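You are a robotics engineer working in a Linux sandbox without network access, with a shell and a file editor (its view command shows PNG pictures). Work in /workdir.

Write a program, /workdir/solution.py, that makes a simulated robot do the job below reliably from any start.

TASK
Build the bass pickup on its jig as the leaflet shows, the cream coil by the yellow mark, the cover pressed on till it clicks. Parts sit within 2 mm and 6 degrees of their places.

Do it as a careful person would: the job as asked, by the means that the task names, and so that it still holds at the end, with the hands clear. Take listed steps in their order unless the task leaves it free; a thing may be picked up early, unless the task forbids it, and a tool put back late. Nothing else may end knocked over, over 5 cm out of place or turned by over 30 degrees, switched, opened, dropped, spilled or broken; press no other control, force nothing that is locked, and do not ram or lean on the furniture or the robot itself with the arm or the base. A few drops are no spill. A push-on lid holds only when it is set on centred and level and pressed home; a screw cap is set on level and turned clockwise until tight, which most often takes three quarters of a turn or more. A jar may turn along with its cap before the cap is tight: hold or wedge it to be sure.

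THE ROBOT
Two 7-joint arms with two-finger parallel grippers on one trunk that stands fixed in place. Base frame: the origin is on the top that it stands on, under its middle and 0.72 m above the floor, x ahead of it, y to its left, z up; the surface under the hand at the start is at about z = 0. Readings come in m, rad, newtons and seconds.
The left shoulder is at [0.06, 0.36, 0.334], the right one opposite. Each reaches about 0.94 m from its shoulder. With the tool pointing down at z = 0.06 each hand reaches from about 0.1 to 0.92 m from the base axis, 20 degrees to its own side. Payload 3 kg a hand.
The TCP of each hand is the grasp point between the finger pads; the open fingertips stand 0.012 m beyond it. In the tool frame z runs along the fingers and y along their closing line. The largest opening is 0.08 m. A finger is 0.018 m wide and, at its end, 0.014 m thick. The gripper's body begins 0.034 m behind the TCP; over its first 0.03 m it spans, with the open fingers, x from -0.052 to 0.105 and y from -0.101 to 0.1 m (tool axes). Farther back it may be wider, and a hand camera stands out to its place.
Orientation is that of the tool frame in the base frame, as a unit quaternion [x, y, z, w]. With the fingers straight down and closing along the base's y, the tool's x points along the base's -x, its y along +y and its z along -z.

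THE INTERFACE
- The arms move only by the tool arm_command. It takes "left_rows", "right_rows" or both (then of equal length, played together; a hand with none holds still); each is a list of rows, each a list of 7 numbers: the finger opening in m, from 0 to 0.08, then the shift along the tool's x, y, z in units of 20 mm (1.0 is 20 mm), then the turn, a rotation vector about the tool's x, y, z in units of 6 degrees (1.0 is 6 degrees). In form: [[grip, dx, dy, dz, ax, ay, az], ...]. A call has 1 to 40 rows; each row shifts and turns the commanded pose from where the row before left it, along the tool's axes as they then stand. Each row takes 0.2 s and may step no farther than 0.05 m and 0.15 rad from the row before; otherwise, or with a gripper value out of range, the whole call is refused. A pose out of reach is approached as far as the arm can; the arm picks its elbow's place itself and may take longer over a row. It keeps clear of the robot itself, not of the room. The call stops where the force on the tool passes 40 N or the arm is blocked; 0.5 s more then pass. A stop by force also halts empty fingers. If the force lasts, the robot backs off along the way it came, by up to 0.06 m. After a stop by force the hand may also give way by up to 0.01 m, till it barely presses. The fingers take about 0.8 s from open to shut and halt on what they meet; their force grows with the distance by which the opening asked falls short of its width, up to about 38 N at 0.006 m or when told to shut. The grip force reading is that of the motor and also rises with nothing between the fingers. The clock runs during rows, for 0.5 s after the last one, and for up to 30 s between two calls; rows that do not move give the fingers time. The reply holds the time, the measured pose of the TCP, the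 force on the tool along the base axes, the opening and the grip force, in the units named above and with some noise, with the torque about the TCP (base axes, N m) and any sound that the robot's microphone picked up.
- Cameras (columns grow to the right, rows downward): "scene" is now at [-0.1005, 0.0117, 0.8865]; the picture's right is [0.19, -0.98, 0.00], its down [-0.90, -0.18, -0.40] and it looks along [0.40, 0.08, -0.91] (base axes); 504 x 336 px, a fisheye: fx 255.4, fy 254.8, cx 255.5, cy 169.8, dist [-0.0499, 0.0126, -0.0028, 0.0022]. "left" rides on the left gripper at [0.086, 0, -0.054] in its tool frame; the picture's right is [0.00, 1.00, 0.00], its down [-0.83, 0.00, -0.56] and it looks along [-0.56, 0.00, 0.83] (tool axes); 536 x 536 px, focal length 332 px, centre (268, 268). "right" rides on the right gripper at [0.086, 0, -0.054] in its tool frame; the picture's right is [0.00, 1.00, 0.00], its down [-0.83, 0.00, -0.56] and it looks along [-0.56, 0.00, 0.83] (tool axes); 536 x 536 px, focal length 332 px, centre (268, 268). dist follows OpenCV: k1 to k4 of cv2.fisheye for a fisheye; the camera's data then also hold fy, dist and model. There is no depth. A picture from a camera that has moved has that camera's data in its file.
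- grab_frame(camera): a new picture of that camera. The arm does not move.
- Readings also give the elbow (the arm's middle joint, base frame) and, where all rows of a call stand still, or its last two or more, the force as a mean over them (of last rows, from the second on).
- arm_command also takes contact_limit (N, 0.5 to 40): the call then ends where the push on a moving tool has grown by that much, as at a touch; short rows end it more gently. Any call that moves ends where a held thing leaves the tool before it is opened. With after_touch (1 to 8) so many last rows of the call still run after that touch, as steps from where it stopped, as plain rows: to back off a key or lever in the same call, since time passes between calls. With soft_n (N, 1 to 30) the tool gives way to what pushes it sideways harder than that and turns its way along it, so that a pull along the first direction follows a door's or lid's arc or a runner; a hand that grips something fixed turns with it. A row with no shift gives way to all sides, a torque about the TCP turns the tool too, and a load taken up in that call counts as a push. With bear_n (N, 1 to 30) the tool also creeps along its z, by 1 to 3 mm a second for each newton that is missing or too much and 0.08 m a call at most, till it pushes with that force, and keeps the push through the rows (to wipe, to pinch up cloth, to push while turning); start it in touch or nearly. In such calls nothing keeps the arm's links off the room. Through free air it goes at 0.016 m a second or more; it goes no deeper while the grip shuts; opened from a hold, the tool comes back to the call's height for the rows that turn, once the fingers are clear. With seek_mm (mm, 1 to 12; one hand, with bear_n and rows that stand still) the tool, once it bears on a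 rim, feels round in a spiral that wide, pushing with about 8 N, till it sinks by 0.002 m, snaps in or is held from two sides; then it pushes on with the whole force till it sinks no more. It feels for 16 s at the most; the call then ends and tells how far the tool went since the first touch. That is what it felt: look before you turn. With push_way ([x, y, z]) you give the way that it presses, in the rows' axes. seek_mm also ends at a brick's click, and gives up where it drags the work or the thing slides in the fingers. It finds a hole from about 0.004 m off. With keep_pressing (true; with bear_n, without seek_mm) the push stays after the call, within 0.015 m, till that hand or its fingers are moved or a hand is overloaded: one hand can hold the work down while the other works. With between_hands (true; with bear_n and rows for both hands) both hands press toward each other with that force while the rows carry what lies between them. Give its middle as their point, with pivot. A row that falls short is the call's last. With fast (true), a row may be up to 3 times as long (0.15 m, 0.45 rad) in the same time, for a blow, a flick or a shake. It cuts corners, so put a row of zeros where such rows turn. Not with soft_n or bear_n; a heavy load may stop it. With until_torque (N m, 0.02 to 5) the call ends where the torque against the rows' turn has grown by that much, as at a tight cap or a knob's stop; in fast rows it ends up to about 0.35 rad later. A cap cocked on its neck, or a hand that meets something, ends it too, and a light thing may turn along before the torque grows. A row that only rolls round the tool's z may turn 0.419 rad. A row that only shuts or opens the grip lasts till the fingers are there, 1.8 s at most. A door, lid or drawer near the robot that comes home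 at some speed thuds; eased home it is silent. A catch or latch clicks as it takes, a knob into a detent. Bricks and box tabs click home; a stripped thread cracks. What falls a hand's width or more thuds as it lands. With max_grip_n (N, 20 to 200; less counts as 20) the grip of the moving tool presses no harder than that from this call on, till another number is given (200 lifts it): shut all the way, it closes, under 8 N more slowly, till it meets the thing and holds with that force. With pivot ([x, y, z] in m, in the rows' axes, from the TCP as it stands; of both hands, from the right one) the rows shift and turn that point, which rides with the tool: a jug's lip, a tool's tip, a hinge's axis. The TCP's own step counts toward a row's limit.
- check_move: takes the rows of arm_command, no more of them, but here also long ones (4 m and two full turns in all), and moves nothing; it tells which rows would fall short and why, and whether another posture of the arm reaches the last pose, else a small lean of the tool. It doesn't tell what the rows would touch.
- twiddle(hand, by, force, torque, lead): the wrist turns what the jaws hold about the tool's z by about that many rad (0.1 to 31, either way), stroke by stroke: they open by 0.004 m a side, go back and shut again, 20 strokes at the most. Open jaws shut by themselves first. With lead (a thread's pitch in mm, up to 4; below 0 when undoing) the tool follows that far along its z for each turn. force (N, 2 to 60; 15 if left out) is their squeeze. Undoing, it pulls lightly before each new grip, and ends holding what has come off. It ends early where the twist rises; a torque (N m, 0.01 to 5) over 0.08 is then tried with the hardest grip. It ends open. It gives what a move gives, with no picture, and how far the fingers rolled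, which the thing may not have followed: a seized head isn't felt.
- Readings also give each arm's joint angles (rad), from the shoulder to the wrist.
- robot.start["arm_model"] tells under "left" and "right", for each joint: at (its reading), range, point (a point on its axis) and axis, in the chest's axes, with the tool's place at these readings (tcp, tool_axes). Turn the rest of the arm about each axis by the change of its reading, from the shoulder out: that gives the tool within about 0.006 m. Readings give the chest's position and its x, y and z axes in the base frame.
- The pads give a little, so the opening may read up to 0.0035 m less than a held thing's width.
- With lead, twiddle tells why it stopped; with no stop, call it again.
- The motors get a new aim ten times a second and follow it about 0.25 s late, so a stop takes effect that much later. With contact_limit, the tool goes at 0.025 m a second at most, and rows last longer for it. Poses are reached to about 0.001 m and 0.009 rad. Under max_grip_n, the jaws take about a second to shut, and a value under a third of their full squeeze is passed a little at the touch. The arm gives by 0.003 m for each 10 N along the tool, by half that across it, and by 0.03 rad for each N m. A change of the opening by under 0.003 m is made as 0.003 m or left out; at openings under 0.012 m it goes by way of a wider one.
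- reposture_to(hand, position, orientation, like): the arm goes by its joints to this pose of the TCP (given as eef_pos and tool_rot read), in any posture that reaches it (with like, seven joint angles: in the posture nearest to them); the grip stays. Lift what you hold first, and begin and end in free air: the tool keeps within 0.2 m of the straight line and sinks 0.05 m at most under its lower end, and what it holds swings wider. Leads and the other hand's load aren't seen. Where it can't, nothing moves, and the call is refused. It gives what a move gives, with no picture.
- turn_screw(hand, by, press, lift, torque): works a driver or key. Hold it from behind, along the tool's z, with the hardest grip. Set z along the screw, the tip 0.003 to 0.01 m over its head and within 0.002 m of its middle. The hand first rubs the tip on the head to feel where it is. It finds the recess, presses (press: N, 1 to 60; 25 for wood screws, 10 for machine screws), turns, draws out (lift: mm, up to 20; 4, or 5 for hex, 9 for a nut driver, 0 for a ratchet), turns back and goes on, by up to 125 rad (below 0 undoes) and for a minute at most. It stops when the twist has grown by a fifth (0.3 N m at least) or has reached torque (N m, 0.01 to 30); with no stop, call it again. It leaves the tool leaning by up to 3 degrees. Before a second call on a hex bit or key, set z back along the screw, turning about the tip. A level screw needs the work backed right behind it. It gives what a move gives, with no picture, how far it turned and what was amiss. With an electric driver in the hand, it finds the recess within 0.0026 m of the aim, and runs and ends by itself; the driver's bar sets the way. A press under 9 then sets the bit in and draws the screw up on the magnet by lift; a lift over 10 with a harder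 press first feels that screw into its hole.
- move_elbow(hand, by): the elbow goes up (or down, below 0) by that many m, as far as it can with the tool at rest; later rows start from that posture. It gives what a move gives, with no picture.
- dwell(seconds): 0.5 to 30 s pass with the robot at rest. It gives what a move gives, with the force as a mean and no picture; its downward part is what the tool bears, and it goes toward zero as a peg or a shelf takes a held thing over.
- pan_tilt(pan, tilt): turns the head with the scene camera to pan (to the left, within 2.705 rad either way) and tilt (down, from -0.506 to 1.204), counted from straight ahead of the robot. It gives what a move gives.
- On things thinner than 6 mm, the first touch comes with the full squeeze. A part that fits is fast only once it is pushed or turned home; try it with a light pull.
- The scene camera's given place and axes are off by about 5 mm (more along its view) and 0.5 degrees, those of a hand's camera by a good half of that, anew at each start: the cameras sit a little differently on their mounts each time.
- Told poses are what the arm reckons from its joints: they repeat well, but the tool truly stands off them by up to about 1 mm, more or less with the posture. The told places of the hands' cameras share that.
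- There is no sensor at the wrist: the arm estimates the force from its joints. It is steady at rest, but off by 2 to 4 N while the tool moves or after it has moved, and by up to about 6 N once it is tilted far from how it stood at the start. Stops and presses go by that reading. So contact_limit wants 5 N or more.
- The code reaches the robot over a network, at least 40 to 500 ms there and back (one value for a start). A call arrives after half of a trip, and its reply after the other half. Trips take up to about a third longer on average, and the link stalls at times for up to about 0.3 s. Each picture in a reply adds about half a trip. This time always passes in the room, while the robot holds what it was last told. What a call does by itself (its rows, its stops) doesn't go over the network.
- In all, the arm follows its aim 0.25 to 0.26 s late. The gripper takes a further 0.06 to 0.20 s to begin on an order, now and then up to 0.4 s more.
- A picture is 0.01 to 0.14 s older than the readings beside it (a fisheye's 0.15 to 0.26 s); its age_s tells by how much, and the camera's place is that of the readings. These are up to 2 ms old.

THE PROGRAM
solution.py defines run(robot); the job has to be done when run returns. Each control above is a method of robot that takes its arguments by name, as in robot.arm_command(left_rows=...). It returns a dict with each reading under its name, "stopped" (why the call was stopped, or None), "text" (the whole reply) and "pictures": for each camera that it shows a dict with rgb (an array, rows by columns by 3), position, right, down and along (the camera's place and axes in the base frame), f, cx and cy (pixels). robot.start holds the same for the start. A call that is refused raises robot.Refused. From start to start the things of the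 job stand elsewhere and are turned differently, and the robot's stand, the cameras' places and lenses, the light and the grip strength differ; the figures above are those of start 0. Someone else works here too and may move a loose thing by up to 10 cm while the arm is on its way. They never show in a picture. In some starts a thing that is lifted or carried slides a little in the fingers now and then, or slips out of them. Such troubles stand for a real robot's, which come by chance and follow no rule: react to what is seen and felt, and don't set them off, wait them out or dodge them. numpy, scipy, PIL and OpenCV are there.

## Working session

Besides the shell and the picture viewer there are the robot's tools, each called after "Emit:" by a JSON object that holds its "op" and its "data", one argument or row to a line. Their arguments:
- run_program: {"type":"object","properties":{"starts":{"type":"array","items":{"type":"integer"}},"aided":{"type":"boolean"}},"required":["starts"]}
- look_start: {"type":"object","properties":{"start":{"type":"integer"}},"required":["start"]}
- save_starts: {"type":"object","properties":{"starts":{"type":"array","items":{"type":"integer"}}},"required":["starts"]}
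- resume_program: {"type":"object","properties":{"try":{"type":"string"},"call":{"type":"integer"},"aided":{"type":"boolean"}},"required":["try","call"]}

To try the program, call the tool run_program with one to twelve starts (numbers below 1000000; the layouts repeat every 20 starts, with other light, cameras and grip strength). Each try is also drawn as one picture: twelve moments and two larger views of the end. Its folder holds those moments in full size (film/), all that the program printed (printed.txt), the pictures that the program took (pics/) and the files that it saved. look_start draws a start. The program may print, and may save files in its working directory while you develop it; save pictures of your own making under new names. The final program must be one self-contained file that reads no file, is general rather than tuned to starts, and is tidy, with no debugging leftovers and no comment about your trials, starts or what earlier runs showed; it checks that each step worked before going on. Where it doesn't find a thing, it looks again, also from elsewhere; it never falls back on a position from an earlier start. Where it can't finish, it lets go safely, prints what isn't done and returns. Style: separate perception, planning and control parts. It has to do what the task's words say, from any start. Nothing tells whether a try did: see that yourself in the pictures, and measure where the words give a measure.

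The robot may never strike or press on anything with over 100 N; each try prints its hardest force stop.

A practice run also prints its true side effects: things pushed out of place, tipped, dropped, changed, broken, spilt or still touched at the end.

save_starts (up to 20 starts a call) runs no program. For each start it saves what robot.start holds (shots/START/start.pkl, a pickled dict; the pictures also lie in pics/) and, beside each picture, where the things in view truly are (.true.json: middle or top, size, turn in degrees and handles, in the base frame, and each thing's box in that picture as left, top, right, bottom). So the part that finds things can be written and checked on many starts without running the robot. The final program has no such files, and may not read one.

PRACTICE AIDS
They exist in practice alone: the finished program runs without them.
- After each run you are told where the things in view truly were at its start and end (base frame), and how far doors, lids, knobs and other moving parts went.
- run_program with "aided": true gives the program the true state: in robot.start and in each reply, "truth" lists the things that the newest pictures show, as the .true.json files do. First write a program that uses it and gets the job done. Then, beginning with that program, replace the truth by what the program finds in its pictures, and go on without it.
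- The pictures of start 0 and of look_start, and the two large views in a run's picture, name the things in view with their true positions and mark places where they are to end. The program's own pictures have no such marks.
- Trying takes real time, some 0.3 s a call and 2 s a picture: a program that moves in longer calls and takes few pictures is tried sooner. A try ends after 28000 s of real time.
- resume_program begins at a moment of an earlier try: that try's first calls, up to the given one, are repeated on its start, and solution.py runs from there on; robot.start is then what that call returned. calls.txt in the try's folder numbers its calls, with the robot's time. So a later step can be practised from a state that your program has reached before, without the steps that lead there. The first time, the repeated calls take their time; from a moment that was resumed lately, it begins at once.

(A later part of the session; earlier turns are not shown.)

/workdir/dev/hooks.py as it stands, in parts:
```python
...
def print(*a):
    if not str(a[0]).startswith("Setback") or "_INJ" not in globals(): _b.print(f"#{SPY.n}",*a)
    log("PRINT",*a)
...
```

Emit:
{"op": "run_program", "data": {
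  "starts": [92,93,94,95,96,97,98,99,100,101,102,103]
}}

```text
start 92: the program ran to its end; ended at 760 s after 529 calls; force stops 0; side effects: none; picture: runs/044_start92/film.png
truly, at the start (base frame, m): pickup base plate middle [0.268, 0.265, 0.02], turned -92.0 degrees; ferrite bar middle [0.264, 0.15, 0.019], turned -92.0 degrees; cream coil middle [0.38, 0.245, 0.015], turned 40.0 degrees; silver pole piece middle [0.355, -0.265, 0.011], turned -75.0 degrees; red coil middle [0.372, 0.141, 0.015], turned 99.0 degrees; pickup cover middle [0.266, -0.37, 0.019], turned -45.0 degrees; boom microphone middle [0.48, -0.22, 0.287], turned 90.0 degrees; pedal leaflet middle [0.604, -0.07, 0.133], turned -90.0 degrees; pickup jig middle [0.29, -0.03, 0.027], turned -90.0 degrees; coil board middle [0.306, 0.209, 0.008], turned -92.0 degrees; pole board middle [0.268, -0.265, 0.008], turned -91.0 degrees; pickup leaflet middle [0.604, 0.355, 0.133], turned -90.0 degrees
truly, at the end (base frame, m): cream coil middle [0.278, -0.03, 0.035], turned 90.0 degrees; silver pole piece middle [0.278, -0.002, 0.033], turned -63.0 degrees; silver pole piece middle [0.278, -0.059, 0.033], turned -100.0 degrees; silver pole piece middle [0.278, -0.021, 0.033], turned -91.0 degrees; silver pole piece middle [0.278, -0.04, 0.033], turned -135.0 degrees; red coil middle [0.302, -0.03, 0.035], turned 90.0 degrees; gold pole piece middle [0.302, -0.04, 0.033], turned 118.0 degrees; gold pole piece middle [0.302, -0.002, 0.033], turned -28.0 degrees; gold pole piece middle [0.302, -0.021, 0.033], turned -85.0 degrees; gold pole piece middle [0.302, -0.059, 0.033], turned -91.0 degrees; pickup cover middle [0.29, -0.031, 0.032], turned -90.0 degrees;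 pickup jig middle [0.29, -0.03, 0.027], turned -90.0 degrees; pole board middle [0.268, -0.265, 0.008], turned -91.0 degrees; boom microphone middle [0.48, -0.22, 0.287], turned 90.0 degrees; coil board middle [0.306, 0.209, 0.008], turned -92.0 degrees; pedal leaflet middle [0.604, -0.07, 0.133], turned -90.0 degrees
Setback: the base plate slipped out of the fingers.
The pickup is built.

start 93: the program ran to its end; ended at 813 s after 546 calls; force stops 0; side effects: none; picture: runs/044_start93/film.png
truly, at the start (base frame, m): pickup base plate middle [0.265, 0.275, 0.02], turned -90.0 degrees; ferrite bar middle [0.265, 0.16, 0.019], turned -90.0 degrees; cream coil middle [0.325, 0.289, 0.015], turned 103.0 degrees; red coil middle [0.364, 0.098, 0.014], turned -42.0 degrees; gold pole piece middle [0.362, -0.131, 0.011], turned 21.0 degrees; pickup cover middle [0.27, -0.347, 0.019], turned 0.0 degrees; boom microphone middle [0.48, -0.22, 0.287], turned 90.0 degrees; pedal leaflet middle [0.604, -0.07, 0.133], turned -90.0 degrees; pickup jig middle [0.29, -0.03, 0.027], turned -90.0 degrees; coil board middle [0.305, 0.22, 0.008], turned -90.0 degrees; pickup leaflet middle [0.604, 0.355, 0.133], turned -90.0 degrees; pole board middle [0.27, -0.265, 0.008], turned -90.0 degrees
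truly, at the end (base frame, m): cream coil middle [0.277, -0.031, 0.035], turned 90.0 degrees; silver pole piece middle [0.277, -0.002, 0.033], turned -55.0 degrees; silver pole piece middle [0.277, -0.021, 0.033], turned 174.0 degrees; silver pole piece middle [0.278, -0.059, 0.033], turned 128.0 degrees; silver pole piece middle [0.277, -0.04, 0.033], turned 171.0 degrees; red coil middle [0.301, -0.03, 0.035], turned -90.0 degrees; gold pole piece middle [0.301, -0.02, 0.033], turned -5.0 degrees; gold pole piece middle [0.301, -0.04, 0.033], turned 22.0 degrees; gold pole piece middle [0.301, -0.001, 0.033], turned -135.0 degrees; gold pole piece middle [0.302, -0.058, 0.033], turned -92.0 degrees; pickup cover middle [0.29, -0.03, 0.032], turned 90.0 degrees; pickup jig middle [0.29, -0.03, 0.027], turned -90.0 degrees; pole board middle [0.27, -0.265, 0.008], turned -90.0 degrees; boom microphone middle [0.48, -0.22, 0.287], turned 90.0 degrees; coil board middle [0.305, 0.22, 0.008], turned -90.0 degrees; pedal leaflet middle [0.604, -0.07, 0.133], turned -90.0 degrees
The pickup is built.

start 94: the program ran to its end; ended at 957 s after 613 calls; force stops 0; side effects: none; picture: runs/044_start94/film.png
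truly, at the start (base frame, m): pickup base plate middle [0.265, 0.375, 0.02], turned -90.0 degrees; ferrite bar middle [0.265, 0.26, 0.019], turned -90.0 degrees; cream coil middle [0.402, 0.309, 0.011], turned -85.0 degrees; red coil middle [0.331, 0.176, 0.007], turned -172.0 degrees; pickup cover middle [0.317, -0.262, 0.017], turned 70.0 degrees; boom microphone middle [0.48, -0.12, 0.287], turned 90.0 degrees; pickup leaflet middle [0.604, 0.455, 0.133], turned -90.0 degrees; pedal leaflet middle [0.604, 0.03, 0.133], turned -90.0 degrees; coil board middle [0.305, 0.32, 0.008], turned -90.0 degrees; pickup jig middle [0.29, 0.07, 0.027], turned -90.0 degrees
truly, at the end (base frame, m): cream coil middle [0.278, 0.069, 0.035], turned -90.0 degrees; silver pole piece middle [0.278, 0.041, 0.033], turned -117.0 degrees; silver pole piece middle [0.279, 0.098, 0.033], turned -125.0 degrees; silver pole piece middle [0.278, 0.06, 0.033], turned 28.0 degrees; silver pole piece middle [0.278, 0.079, 0.033], turned -114.0 degrees; red coil middle [0.303, 0.069, 0.035], turned -90.0 degrees; gold pole piece middle [0.302, 0.098, 0.033], turned -9.0 degrees; gold pole piece middle [0.303, 0.06, 0.033], turned -139.0 degrees; gold pole piece middle [0.302, 0.079, 0.033], turned 45.0 degrees; gold pole piece middle [0.302, 0.041, 0.033], turned 65.0 degrees; pickup cover middle [0.29, 0.069, 0.032], turned 90.0 degrees; pickup jig middle [0.29, 0.07, 0.027], turned -90.0 degrees; pole board middle [0.27, -0.165, 0.008], turned -90.0 degrees; boom microphone middle [0.48, -0.12, 0.287], turned 90.0 degrees; coil board middle [0.305, 0.319, 0.008], turned -90.0 degrees; pedal leaflet middle [0.604, 0.03, 0.133], turned -90.0 degrees
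Setback: the cream coil needs another grasp.
The pickup is built.

start 95: the program ran to its end; ended at 763 s after 519 calls; force stops 1, the hardest at 40 N; side effects: none; picture: runs/044_start95/film.png
truly, at the start (base frame, m): pickup base plate middle [0.274, 0.263, 0.02], turned -90.0 degrees; ferrite bar middle [0.273, 0.148, 0.019], turned -90.0 degrees; cream coil middle [0.367, 0.224, 0.015], turned -78.0 degrees; red coil middle [0.401, 0.122, 0.014], turned 161.0 degrees; pickup cover middle [0.298, -0.348, 0.019], turned 174.0 degrees; boom microphone middle [0.48, -0.22, 0.287], turned 90.0 degrees; pedal leaflet middle [0.604, -0.07, 0.133], turned -90.0 degrees; pickup jig middle [0.29, -0.03, 0.027], turned -90.0 degrees; coil board middle [0.313, 0.207, 0.008], turned -90.0 degrees; pole board middle [0.27, -0.265, 0.008], turned -90.0 degrees; pickup leaflet middle [0.604, 0.355, 0.133], turned -90.0 degrees
truly, at the end (base frame, m): cream coil middle [0.278, -0.03, 0.035], turned -90.0 degrees; silver pole piece middle [0.278, -0.002, 0.033], turned 61.0 degrees; silver pole piece middle [0.278, -0.059, 0.033], turned -171.0 degrees; silver pole piece middle [0.278, -0.021, 0.033], turned 118.0 degrees; silver pole piece middle [0.278, -0.04, 0.033], turned 81.0 degrees; red coil middle [0.302, -0.03, 0.035], turned 90.0 degrees; gold pole piece middle [0.303, -0.039, 0.033], turned 170.0 degrees; gold pole piece middle [0.302, -0.001, 0.033], turned -152.0 degrees; gold pole piece middle [0.302, -0.02, 0.033], turned -88.0 degrees; gold pole piece middle [0.302, -0.058, 0.033], turned -52.0 degrees; pickup cover middle [0.291, -0.03, 0.032], turned 90.0 degrees; pickup jig middle [0.29, -0.03, 0.027], turned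 -90.0 degrees; pole board middle [0.27, -0.265, 0.008], turned -90.0 degrees; coil board middle [0.313, 0.207, 0.008], turned -90.0 degrees; boom microphone middle [0.48, -0.22, 0.287], turned 90.0 degrees; pedal leaflet middle [0.604, -0.07, 0.133], turned -90.0 degrees
The pickup is built.

start 96: the program ran to its end; ended at 938 s after 602 calls; force stops 0; side effects: none; picture: runs/044_start96/film.png
truly, at the start (base frame, m): pickup base plate middle [0.232, 0.325, 0.02], turned -85.0 degrees; ferrite bar middle [0.241, 0.211, 0.019], turned -85.0 degrees; cream coil middle [0.317, 0.335, 0.015], turned -85.0 degrees; red coil middle [0.347, 0.142, 0.012], turned 43.0 degrees; pickup cover middle [0.22, -0.297, 0.019], turned 0.0 degrees; boom microphone middle [0.43, -0.17, 0.287], turned 90.0 degrees; pedal leaflet middle [0.554, -0.02, 0.133], turned -90.0 degrees; pickup jig middle [0.24, 0.02, 0.027], turned -90.0 degrees; coil board middle [0.276, 0.274, 0.008], turned -85.0 degrees; pickup leaflet middle [0.554, 0.405, 0.133], turned -90.0 degrees; pole board middle [0.22, -0.215, 0.008], turned -90.0 degrees
truly, at the end (base frame, m): cream coil middle [0.228, 0.019, 0.035], turned -90.0 degrees; silver pole piece middle [0.228, 0.029, 0.033], turned -108.0 degrees; silver pole piece middle [0.228, 0.048, 0.033], turned -20.0 degrees; silver pole piece middle [0.228, -0.009, 0.033], turned -116.0 degrees; silver pole piece middle [0.228, 0.01, 0.033], turned 99.0 degrees; red coil middle [0.253, 0.02, 0.035], turned 90.0 degrees; gold pole piece middle [0.252, 0.011, 0.033], turned 77.0 degrees; gold pole piece middle [0.252, 0.03, 0.033], turned 125.0 degrees; gold pole piece middle [0.253, -0.009, 0.033], turned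 100.0 degrees; gold pole piece middle [0.253, 0.049, 0.033], turned -89.0 degrees; pickup cover middle [0.24, 0.021, 0.032], turned 90.0 degrees; pickup jig middle [0.24, 0.02, 0.027], turned -90.0 degrees; pole board middle [0.22, -0.215, 0.008], turned -90.0 degrees; boom microphone middle [0.43, -0.17, 0.287], turned 90.0 degrees; coil board middle [0.276, 0.274, 0.008], turned -85.0 degrees; pedal leaflet middle [0.554, -0.02, 0.133], turned -90.0 degrees
The pickup is built.

start 97: the program ran to its end; ended at 974 s after 574 calls; force stops 0; side effects: none; picture: runs/044_start97/film.png
truly, at the start (base frame, m): pickup base plate middle [0.252, 0.302, 0.02], turned -75.0 degrees; ferrite bar middle [0.281, 0.191, 0.019], turned -75.0 degrees; cream coil middle [0.352, 0.308, 0.015], turned 13.0 degrees; red coil middle [0.396, 0.242, 0.015], turned 67.0 degrees; pickup cover middle [0.225, -0.304, 0.019], turned 120.0 degrees; boom microphone middle [0.48, -0.17, 0.287], turned 90.0 degrees; pedal leaflet middle [0.604, -0.02, 0.133], turned -90.0 degrees; pickup jig middle [0.29, 0.02, 0.027], turned -90.0 degrees; coil board middle [0.304, 0.259, 0.008], turned -75.0 degrees; pickup leaflet middle [0.604, 0.405, 0.133], turned -90.0 degrees; pole board middle [0.27, -0.215, 0.008], turned -90.0 degrees
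truly, at the end (base frame, m): cream coil middle [0.278, 0.02, 0.035], turned 90.0 degrees; silver pole piece middle [0.277, 0.048, 0.033], turned 135.0 degrees; silver pole piece middle [0.278, -0.009, 0.033], turned 152.0 degrees; silver pole piece middle [0.278, 0.01, 0.033], turned -171.0 degrees; silver pole piece middle [0.278, 0.029, 0.033], turned 135.0 degrees; red coil middle [0.302, 0.019, 0.035], turned 90.0 degrees; gold pole piece middle [0.302, 0.029, 0.033], turned 80.0 degrees; gold pole piece middle [0.302, 0.048, 0.033], turned -155.0 degrees; gold pole piece middle [0.302, 0.009, 0.033], turned -90.0 degrees; gold pole piece middle [0.303, -0.01, 0.033], turned 55.0 degrees; pickup cover middle [0.29, 0.02, 0.032], turned 90.0 degrees; pickup jig middle [0.29, 0.02, 0.027], turned -90.0 degrees; pole board middle [0.27, -0.214, 0.008], turned -90.0 degrees; coil board middle [0.304, 0.259, 0.008], turned -75.0 degrees; boom microphone middle [0.48, -0.17, 0.287], turned 90.0 degrees; pedal leaflet middle [0.604, -0.02, 0.133], turned -90.0 degrees
The pickup is built.

start 98: the program ran to its end; ended at 927 s after 612 calls; force stops 0; side effects: none; picture: runs/044_start98/film.png
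truly, at the start (base frame, m): pickup base plate middle [0.26, 0.254, 0.02], turned -87.0 degrees; ferrite bar middle [0.266, 0.139, 0.019], turned -87.0 degrees; cream coil middle [0.395, 0.261, 0.013], turned 60.0 degrees; red coil middle [0.354, 0.168, 0.015], turned 11.0 degrees; pickup cover middle [0.27, -0.347, 0.019], turned 0.0 degrees; boom microphone middle [0.48, -0.22, 0.287], turned 90.0 degrees; pedal leaflet middle [0.604, -0.07, 0.133], turned -90.0 degrees; pickup jig middle [0.29, -0.03, 0.027], turned -90.0 degrees; coil board middle [0.303, 0.201, 0.008], turned -87.0 degrees; pole board middle [0.27, -0.265, 0.008], turned -90.0 degrees; pickup leaflet middle [0.604, 0.355, 0.133], turned -90.0 degrees
truly, at the end (base frame, m): cream coil middle [0.278, -0.03, 0.035], turned 90.0 degrees; silver pole piece middle [0.278, -0.002, 0.033], turned -63.0 degrees; silver pole piece middle [0.279, -0.021, 0.033], turned 175.0 degrees; silver pole piece middle [0.278, -0.059, 0.033], turned 81.0 degrees; silver pole piece middle [0.279, -0.04, 0.033], turned 138.0 degrees; red coil middle [0.302, -0.03, 0.035], turned 90.0 degrees; gold pole piece middle [0.302, -0.059, 0.033], turned -2.0 degrees; gold pole piece middle [0.303, -0.002, 0.033], turned -18.0 degrees; gold pole piece middle [0.302, -0.04, 0.033], turned -90.0 degrees; gold pole piece middle [0.302, -0.02, 0.033], turned 7.0 degrees; pickup cover middle [0.29, -0.03, 0.032], turned 90.0 degrees; pickup jig middle [0.29, -0.03, 0.027], turned -90.0 degrees; pole board middle [0.27, -0.265, 0.008], turned -90.0 degrees; coil board middle [0.303, 0.201, 0.008], turned -87.0 degrees; boom microphone middle [0.48, -0.22, 0.287], turned 90.0 degrees; pedal leaflet middle [0.604, -0.07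, 0.133], turned -90.0 degrees
Setback: the silver pole piece is not where it was.
Setback: the gold pole piece slipped out of the fingers.
The pickup is built.

start 99: the program ran to its end; ended at 961 s after 574 calls; force stops 0; side effects: none; picture: runs/044_start99/film.png
truly, at the start (base frame, m): pickup base plate middle [0.264, 0.361, 0.02], turned -93.0 degrees; ferrite bar middle [0.259, 0.246, 0.019], turned -93.0 degrees; cream coil middle [0.349, 0.36, 0.015], turned -93.0 degrees; red coil middle [0.392, 0.224, 0.012], turned -83.0 degrees; gold pole piece middle [0.363, -0.104, 0.011], turned 179.0 degrees; pickup cover middle [0.205, -0.237, 0.019], turned -28.0 degrees; boom microphone middle [0.48, -0.12, 0.287], turned 90.0 degrees; pedal leaflet middle [0.604, 0.03, 0.133], turned -90.0 degrees; pickup jig middle [0.29, 0.07, 0.027], turned -90.0 degrees; pole board middle [0.27, -0.165, 0.008], turned -90.0 degrees; coil board middle [0.302, 0.304, 0.008], turned -93.0 degrees; pickup leaflet middle [0.604, 0.455, 0.133], turned -90.0 degrees
truly, at the end (base frame, m): cream coil middle [0.278, 0.069, 0.035], turned -90.0 degrees; silver pole piece middle [0.278, 0.041, 0.033], turned 171.0 degrees; silver pole piece middle [0.278, 0.098, 0.033], turned 155.0 degrees; silver pole piece middle [0.278, 0.079, 0.033], turned -153.0 degrees; silver pole piece middle [0.278, 0.059, 0.033], turned -27.0 degrees; red coil middle [0.302, 0.07, 0.035], turned -90.0 degrees; gold pole piece middle [0.303, 0.06, 0.033], turned 10.0 degrees; gold pole piece middle [0.302, 0.098, 0.033], turned -180.0 degrees; gold pole piece middle [0.303, 0.041, 0.033], turned 112.0 degrees; gold pole piece middle [0.303, 0.079, 0.033],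 turned 146.0 degrees; pickup cover middle [0.29, 0.07, 0.032], turned -90.0 degrees; pickup jig middle [0.29, 0.07, 0.027], turned -90.0 degrees; pole board middle [0.27, -0.165, 0.008], turned -90.0 degrees; coil board middle [0.302, 0.304, 0.008], turned -93.0 degrees; boom microphone middle [0.48, -0.12, 0.287], turned 90.0 degrees; pedal leaflet middle [0.604, 0.03, 0.133], turned -90.0 degrees
The pickup is built.

start 100: the program ran to its end; ended at 751 s after 515 calls; force stops 0; side effects: none; picture: runs/044_start100/film.png
truly, at the start (base frame, m): pickup base plate middle [0.268, 0.338, 0.02], turned -87.0 degrees; ferrite bar middle [0.273, 0.224, 0.019], turned -87.0 degrees; cream coil middle [0.364, 0.311, 0.015], turned -9.0 degrees; red coil middle [0.394, 0.196, 0.015], turned -106.0 degrees; gold pole piece middle [0.353, -0.108, 0.011], turned -53.0 degrees; pickup cover middle [0.306, -0.258, 0.019], turned 121.0 degrees; boom microphone middle [0.48, -0.12, 0.287], turned 90.0 degrees; pedal leaflet middle [0.604, 0.03, 0.133], turned -90.0 degrees; pole board middle [0.27, -0.165, 0.008], turned -90.0 degrees; pickup jig middle [0.29, 0.07, 0.027], turned -90.0 degrees; coil board middle [0.311, 0.285, 0.008], turned -87.0 degrees; pickup leaflet middle [0.604, 0.455, 0.133], turned -90.0 degrees
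truly, at the end (base frame, m): cream coil middle [0.278, 0.069, 0.035], turned -90.0 degrees; silver pole piece middle [0.278, 0.079, 0.033], turned 35.0 degrees; silver pole piece middle [0.278, 0.098, 0.033], turned -81.0 degrees; silver pole piece middle [0.278, 0.06, 0.033], turned 35.0 degrees; silver pole piece middle [0.278, 0.041, 0.033], turned -78.0 degrees; red coil middle [0.302, 0.07, 0.035], turned -90.0 degrees; gold pole piece middle [0.302, 0.079, 0.033], turned -176.0 degrees; gold pole piece middle [0.302, 0.098, 0.033], turned -52.0 degrees; gold pole piece middle [0.302, 0.041, 0.033], turned -90.0 degrees; gold pole piece middle [0.302, 0.06, 0.033], turned 123.0 degrees; pickup cover middle [0.29, 0.069, 0.032], turned 90.0 degrees; pickup jig middle [0.29, 0.07, 0.027], turned -90.0 degrees; coil board middle [0.311, 0.285, 0.008], turned -87.0 degrees; pole board middle [0.27, -0.165, 0.008], turned -90.0 degrees; boom microphone middle [0.48, -0.12, 0.287], turned 90.0 degrees; pedal leaflet middle [0.604, 0.03, 0.133], turned -90.0 degrees
The pickup is built.

start 101: the program ran to its end; ended at 816 s after 573 calls; force stops 0; side effects: none; picture: runs/044_start101/film.png
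truly, at the start (base frame, m): pickup base plate middle [0.265, 0.275, 0.02], turned -90.0 degrees; ferrite bar middle [0.265, 0.16, 0.019], turned -90.0 degrees; cream coil middle [0.398, 0.288, 0.013], turned 123.0 degrees; silver pole piece middle [0.348, -0.214, 0.005], turned -91.0 degrees; silver pole piece middle [0.342, -0.29, 0.011], turned 2.0 degrees; red coil middle [0.328, 0.243, 0.015], turned 97.0 degrees; gold pole piece middle [0.308, -0.296, 0.019], turned -67.0 degrees; pickup cover middle [0.27, -0.347, 0.019], turned 0.0 degrees; boom microphone middle [0.48, -0.22, 0.287], turned 90.0 degrees; pedal leaflet middle [0.604, -0.07, 0.133], turned -90.0 degrees; pickup jig middle [0.29, -0.03, 0.027], turned -90.0 degrees; pole board middle [0.27, -0.265, 0.008], turned -90.0 degrees; coil board middle [0.305, 0.22, 0.008], turned -90.0 degrees
truly, at the end (base frame, m): cream coil middle [0.278, -0.03, 0.035], turned 90.0 degrees; silver pole piece middle [0.279, -0.059, 0.033], turned 60.0 degrees; silver pole piece middle [0.279, -0.021, 0.033], turned 31.0 degrees; silver pole piece middle [0.279, -0.002, 0.033], turned -92.0 degrees; silver pole piece middle [0.278, -0.04, 0.033], turned 100.0 degrees; red coil middle [0.302, -0.03, 0.035], turned 90.0 degrees; gold pole piece middle [0.302, -0.058, 0.033], turned -137.0 degrees; gold pole piece middle [0.302, -0.039, 0.033], turned -41.0 degrees; gold pole piece middle [0.302, -0.02, 0.033], turned 110.0 degrees; gold pole piece middle [0.302, -0.001, 0.033], turned -66.0 degrees; pickup cover middle [0.29, -0.03, 0.032], turned 90.0 degrees; pickup jig middle [0.29, -0.03, 0.027], turned -90.0 degrees; pole board middle [0.27, -0.265, 0.008], turned -90.0 degrees; boom microphone middle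 [0.48, -0.22, 0.287], turned 90.0 degrees; coil board middle [0.305, 0.22, 0.008], turned -90.0 degrees; pedal leaflet middle [0.604, -0.07, 0.133], turned -90.0 degrees
The pickup is built.

start 102: the program ran to its end; ended at 803 s after 531 calls; force stops 0; side effects: none; picture: runs/044_start102/film.png
truly, at the start (base frame, m): pickup base plate middle [0.276, 0.375, 0.02], turned -91.0 degrees; ferrite bar middle [0.273, 0.26, 0.019], turned -91.0 degrees; cream coil middle [0.371, 0.303, 0.015], turned -10.0 degrees; red coil middle [0.373, 0.201, 0.015], turned -29.0 degrees; pickup cover middle [0.287, -0.254, 0.019], turned -175.0 degrees; boom microphone middle [0.48, -0.12, 0.287], turned 90.0 degrees; pedal leaflet middle [0.604, 0.03, 0.133], turned -90.0 degrees; pickup jig middle [0.29, 0.07, 0.027], turned -90.0 degrees; coil board middle [0.314, 0.319, 0.008], turned -91.0 degrees; pickup leaflet middle [0.604, 0.455, 0.133], turned -90.0 degrees; pole board middle [0.276, -0.159, 0.008], turned -90.0 degrees
truly, at the end (base frame, m): cream coil middle [0.278, 0.07, 0.035], turned -90.0 degrees; silver pole piece middle [0.278, 0.099, 0.033], turned -152.0 degrees; silver pole piece middle [0.278, 0.079, 0.033], turned -150.0 degrees; silver pole piece middle [0.278, 0.061, 0.033], turned 149.0 degrees; silver pole piece middle [0.278, 0.042, 0.033], turned -45.0 degrees; red coil middle [0.302, 0.07, 0.035], turned -90.0 degrees; gold pole piece middle [0.302, 0.041, 0.033], turned 45.0 degrees; gold pole piece middle [0.302, 0.06, 0.033], turned -119.0 degrees; gold pole piece middle [0.302, 0.098, 0.033], turned 26.0 degrees; gold pole piece middle [0.302, 0.079, 0.033], turned -91.0 degrees; pickup cover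 middle [0.29, 0.069, 0.032], turned -90.0 degrees; pickup jig middle [0.29, 0.07, 0.027], turned -90.0 degrees; pole board middle [0.276, -0.159, 0.008], turned -90.0 degrees; boom microphone middle [0.48, -0.12, 0.287], turned 90.0 degrees; coil board middle [0.314, 0.319, 0.008], turned -91.0 degrees; pedal leaflet middle [0.604, 0.03, 0.133], turned -90.0 degrees
The pickup is built.

start 103: the program ran to its end; ended at 810 s after 549 calls; force stops 0; side effects: none; picture: runs/044_start103/film.png
truly, at the start (base frame, m): pickup base plate middle [0.265, 0.275, 0.02], turned -90.0 degrees; ferrite bar middle [0.265, 0.16, 0.019], turned -90.0 degrees; cream coil middle [0.397, 0.218, 0.013], turned -22.0 degrees; silver pole piece middle [0.327, -0.282, 0.019], turned -92.0 degrees; red coil middle [0.377, 0.118, 0.015], turned -9.0 degrees; gold pole piece middle [0.336, -0.223, 0.019], turned 26.0 degrees; pickup cover middle [0.278, -0.345, 0.019], turned 1.0 degrees; boom microphone middle [0.48, -0.22, 0.287], turned 90.0 degrees; pedal leaflet middle [0.604, -0.07, 0.133], turned -90.0 degrees; pickup jig middle [0.29, -0.03, 0.027], turned -90.0 degrees; pole board middle [0.276, -0.263, 0.008], turned -89.0 degrees; coil board middle [0.305, 0.22, 0.008], turned -90.0 degrees; pickup leaflet middle [0.604, 0.355, 0.133], turned -90.0 degrees
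truly, at the end (base frame, m): cream coil middle [0.278, -0.03, 0.035], turned -90.0 degrees; silver pole piece middle [0.278, -0.002, 0.033], turned 45.0 degrees; silver pole piece middle [0.278, -0.04, 0.033], turned -108.0 degrees; silver pole piece middle [0.278, -0.058, 0.033], turned -5.0 degrees; silver pole piece middle [0.278, -0.021, 0.033], turned -89.0 degrees; red coil middle [0.303, -0.03, 0.035], turned 90.0 degrees; gold pole piece middle [0.302, -0.002, 0.033], turned -160.0 degrees; gold pole piece middle [0.303, -0.04, 0.033], turned 26.0 degrees; gold pole piece middle [0.302, -0.02, 0.033], turned -89.0 degrees; gold pole piece middle [0.303, -0.059, 0.033], turned -89.0 degrees; pickup cover middle [0.29, -0.03, 0.032], turned 90.0 degrees; pickup jig middle [0.29, -0.03, 0.027], turned -90.0 degrees; pole board middle [0.276, -0.263, 0.008], turned -89.0 degrees; boom microphone middle [0.48, -0.22, 0.287], turned 90.0 degrees; coil board middle [0.305, 0.22, 0.008], turned -90.0 degrees; pedal leaflet middle [0.604, -0.07, 0.133], turned -90.0 degrees
Setback: the red coil slipped out of the fingers.
The pickup is built.
```

```bash
cd /workdir && cat src/*.py | diff - solution.py | head; grep -nE "open\(|pickle|truth|INJECT|SPY|log\(" solution.py | grep -v "np.log"; ls runs/044_start95; grep -n -i -E "passed its limit|stopped" runs/044_start95/calls.txt | cut -c1-260 | head -20; head -c 700 runs/044_start95/calls.txt; for d in runs/044_*; do echo $d snap=$(grep -c snap $d/calls.txt) thud=$(grep -c thud $d/calls.txt); done
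```

```text
calls.txt
film
film.png
pics
printed.txt
solution.py
1 1.2 s arm_command
2 4.1 s reposture_to
3 5.3 s arm_command
4 6.4 s reposture_to
5 7.5 s dwell
6 7.6 s grab_frame
7 8.7 s check_move
8 10.7 s arm_command
9 11.7 s dwell
10 11.8 s grab_frame
11 12.1 s check_move
12 15.4 s arm_command
13 16.5 s dwell
14 16.6 s grab_frame
15 16.8 s check_move
16 20.2 s arm_command
17 21.3 s dwell
18 21.4 s grab_frame
19 21.6 s check_move
20 25.0 s arm_command
21 26.1 s dwell
22 26.2 s grab_frame
23 27.4 s check_move
24 29.8 s arm_command
25 30.9 s dwell
26 30.9 s grab_frame
27 31.3 s check_move
28 34.7 s arm_command
29 35.8 s dwell
30 35.9 s grab_frame
31 36.2 s check_move
32 40.9 s arm_command
33 43.9 s arm_command
34 45.0 s dwell
35 45.1 s grab_frame
36 45.4runs/044_start100 snap=0 thud=0
runs/044_start101 snap=0 thud=0
runs/044_start102 snap=0 thud=0
runs/044_start103 snap=0 thud=0
runs/044_start92 snap=0 thud=0
runs/044_start93 snap=0 thud=0
runs/044_start94 snap=0 thud=0
runs/044_start95 snap=0 thud=0
runs/044_start96 snap=0 thud=0
runs/044_start97 snap=0 thud=0
runs/044_start98 snap=0 thud=0
runs/044_start99 snap=0 thud=0
```

View /workdir/runs/044_start95/film.png

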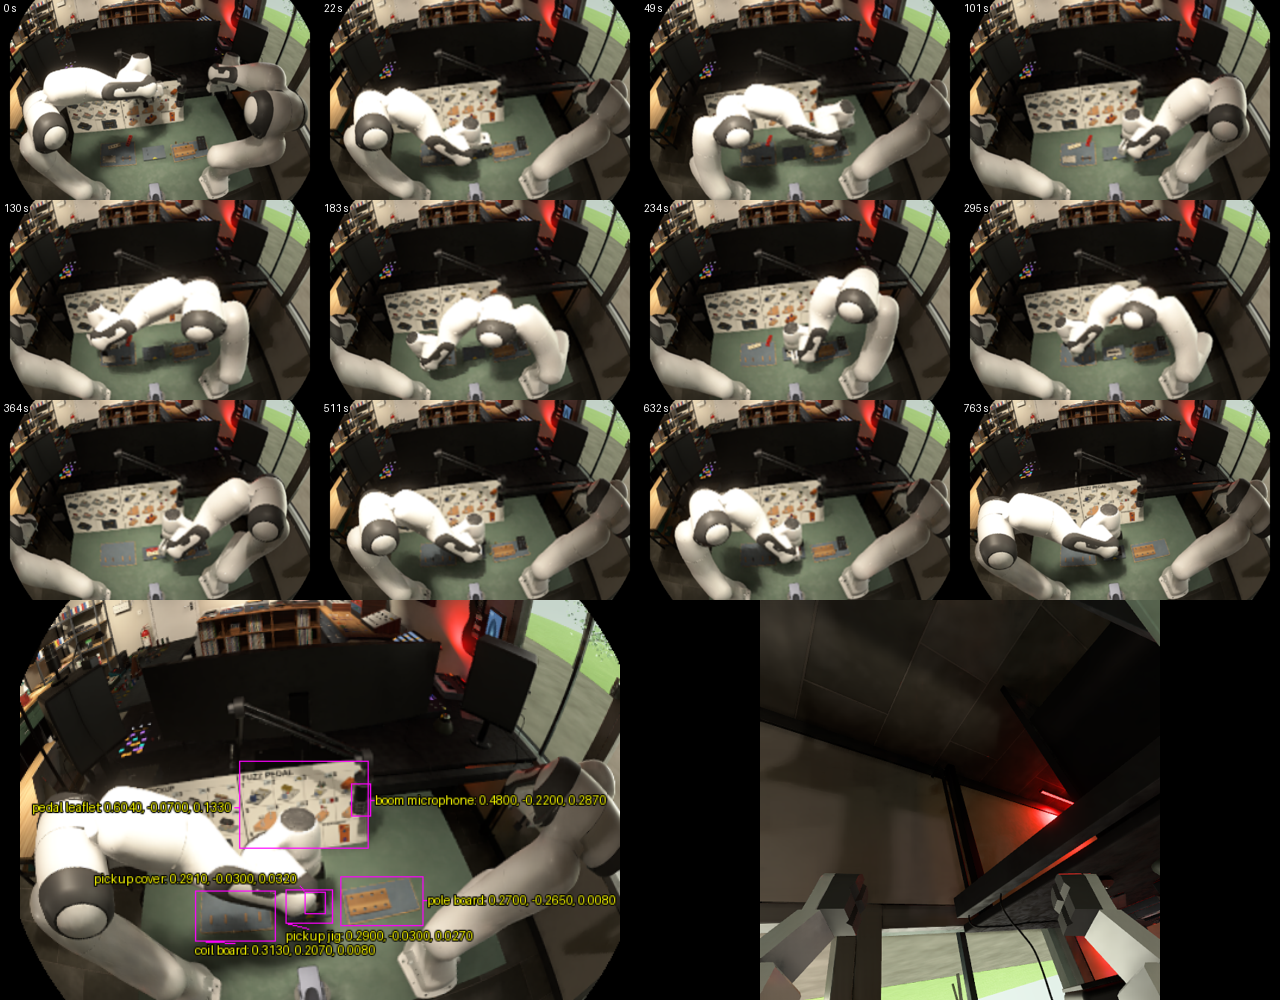

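```bash
cd /workdir && python - <<'EOF'
L=[l.split() for l in open('runs/044_start95/calls.txt')]
print(set(len(l) for l in L))
t0=0;out=[]
for l in L:
    t=float(l[1]);k={'arm_command':'a','dwell':'','grab_frame':'P','check_move':'','reposture_to':'R'}.get(l[3],l[3])
    if k=='P': out.append(f'P#{l[0]}')
    elif k: out.append(f'{k}{t-t0:.0f}'+(' '.join(l[4:])))
    t0=t
print(' '.join(out))
EOF
ls runs/044_start95/pics | tail -4
```

```text
{4}
a1 R3 a1 R1 P#6 a2 P#10 a3 P#14 a3 P#18 a3 P#22 a2 P#26 a3 P#30 a5 a3 P#35 a3 P#39 a3 P#43 a5 a2 P#48 a5 a2 R1 R2 R2 R3 R3 R2 a2 P#61 a3 P#65 a3 P#69 a3 P#73 a2 P#77 a2 P#81 a3 P#85 a5 P#89 a2 P#93 a3 P#97 a3 P#101 a3 P#104 a3 a2 a1 a3 P#111 a1 a6 a1 a1 a3 a1 a1 P#121 a2 P#125 a3 P#129 a3 P#132 a3 a2 a1 a2 P#139 a1 a5 a1 a1 a5 a1 a1 P#149 a3 P#153 a2 a3 a8 a1 a1 a1 a8 a1 a1 P#167 a3 P#171 a3 P#175 a3 P#178 a3 a1 a2 a2 P#185 a1 a5 a1 a1 a3 a1 a1 P#195 a2 P#199 a5 P#203 a3 P#206 a3 a2 a1 a3 P#213 a1 a4 a1 a1 a3 a1 a1 P#223 a3 P#227 a2 R2 R2 R2 R3 R3 R2 a3 P#239 a3 P#242 a3 a1 a1 a2 P#249 a1 a4 a1 a1 a3 a1 a1 P#259 a2 a2 a9 a1 a1 a1 P#269 a2 P#273 a3 P#276 a3 a1 a1 a2 P#283 a1 a4 a1 a1 a3 a1 a1 P#293 a2 P#297 a3 P#300 a3 a2 a1 a2 P#307 a1 a3 a7 a1 a1 a1 a3 a1 a1 P#319 a2 a1 a9 a1 a1 a1 P#329 a2 P#333 a3 P#336 a3 a1 a1 a2 P#343 a1 a4 a1 a1 a3 a1 a1 P#353 a2 P#357 a3 P#360 a3 a1 a1 a2 P#367 a1 a4 a1 a1 a3 a1 a1 P#377 a2 P#381 a3 P#384 a3 a2 a1 a2 P#391 a1 a3 a5 a1 a1 a1 a2 a1 a1 P#403 a2 P#407 a3 P#410 a3 a2 a1 a2 P#417 a1 a4 a1 a1 a3 a1 a1 P#427 a2 P#431 a3 P#434 a3 a2 a1 a2 P#441 a1 a4 a1 a1 a2 a1 a2 P#451 a3 P#455 a3 P#458 a3 a2 a1 a3 P#465 a1 a2 P#470 a2 P#474 a2 P#478 a1 a1 a5 a1 a1 a3 a1 a1 P#490 a3 P#494 a2 a3 a8 a1 a1 P#503 a2 P#507 a3 a4 a1 a1 a1 a1 a1 a1 a1 a1 a2
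550_left.json
550_left.png
554_left.json
554_left.png
```

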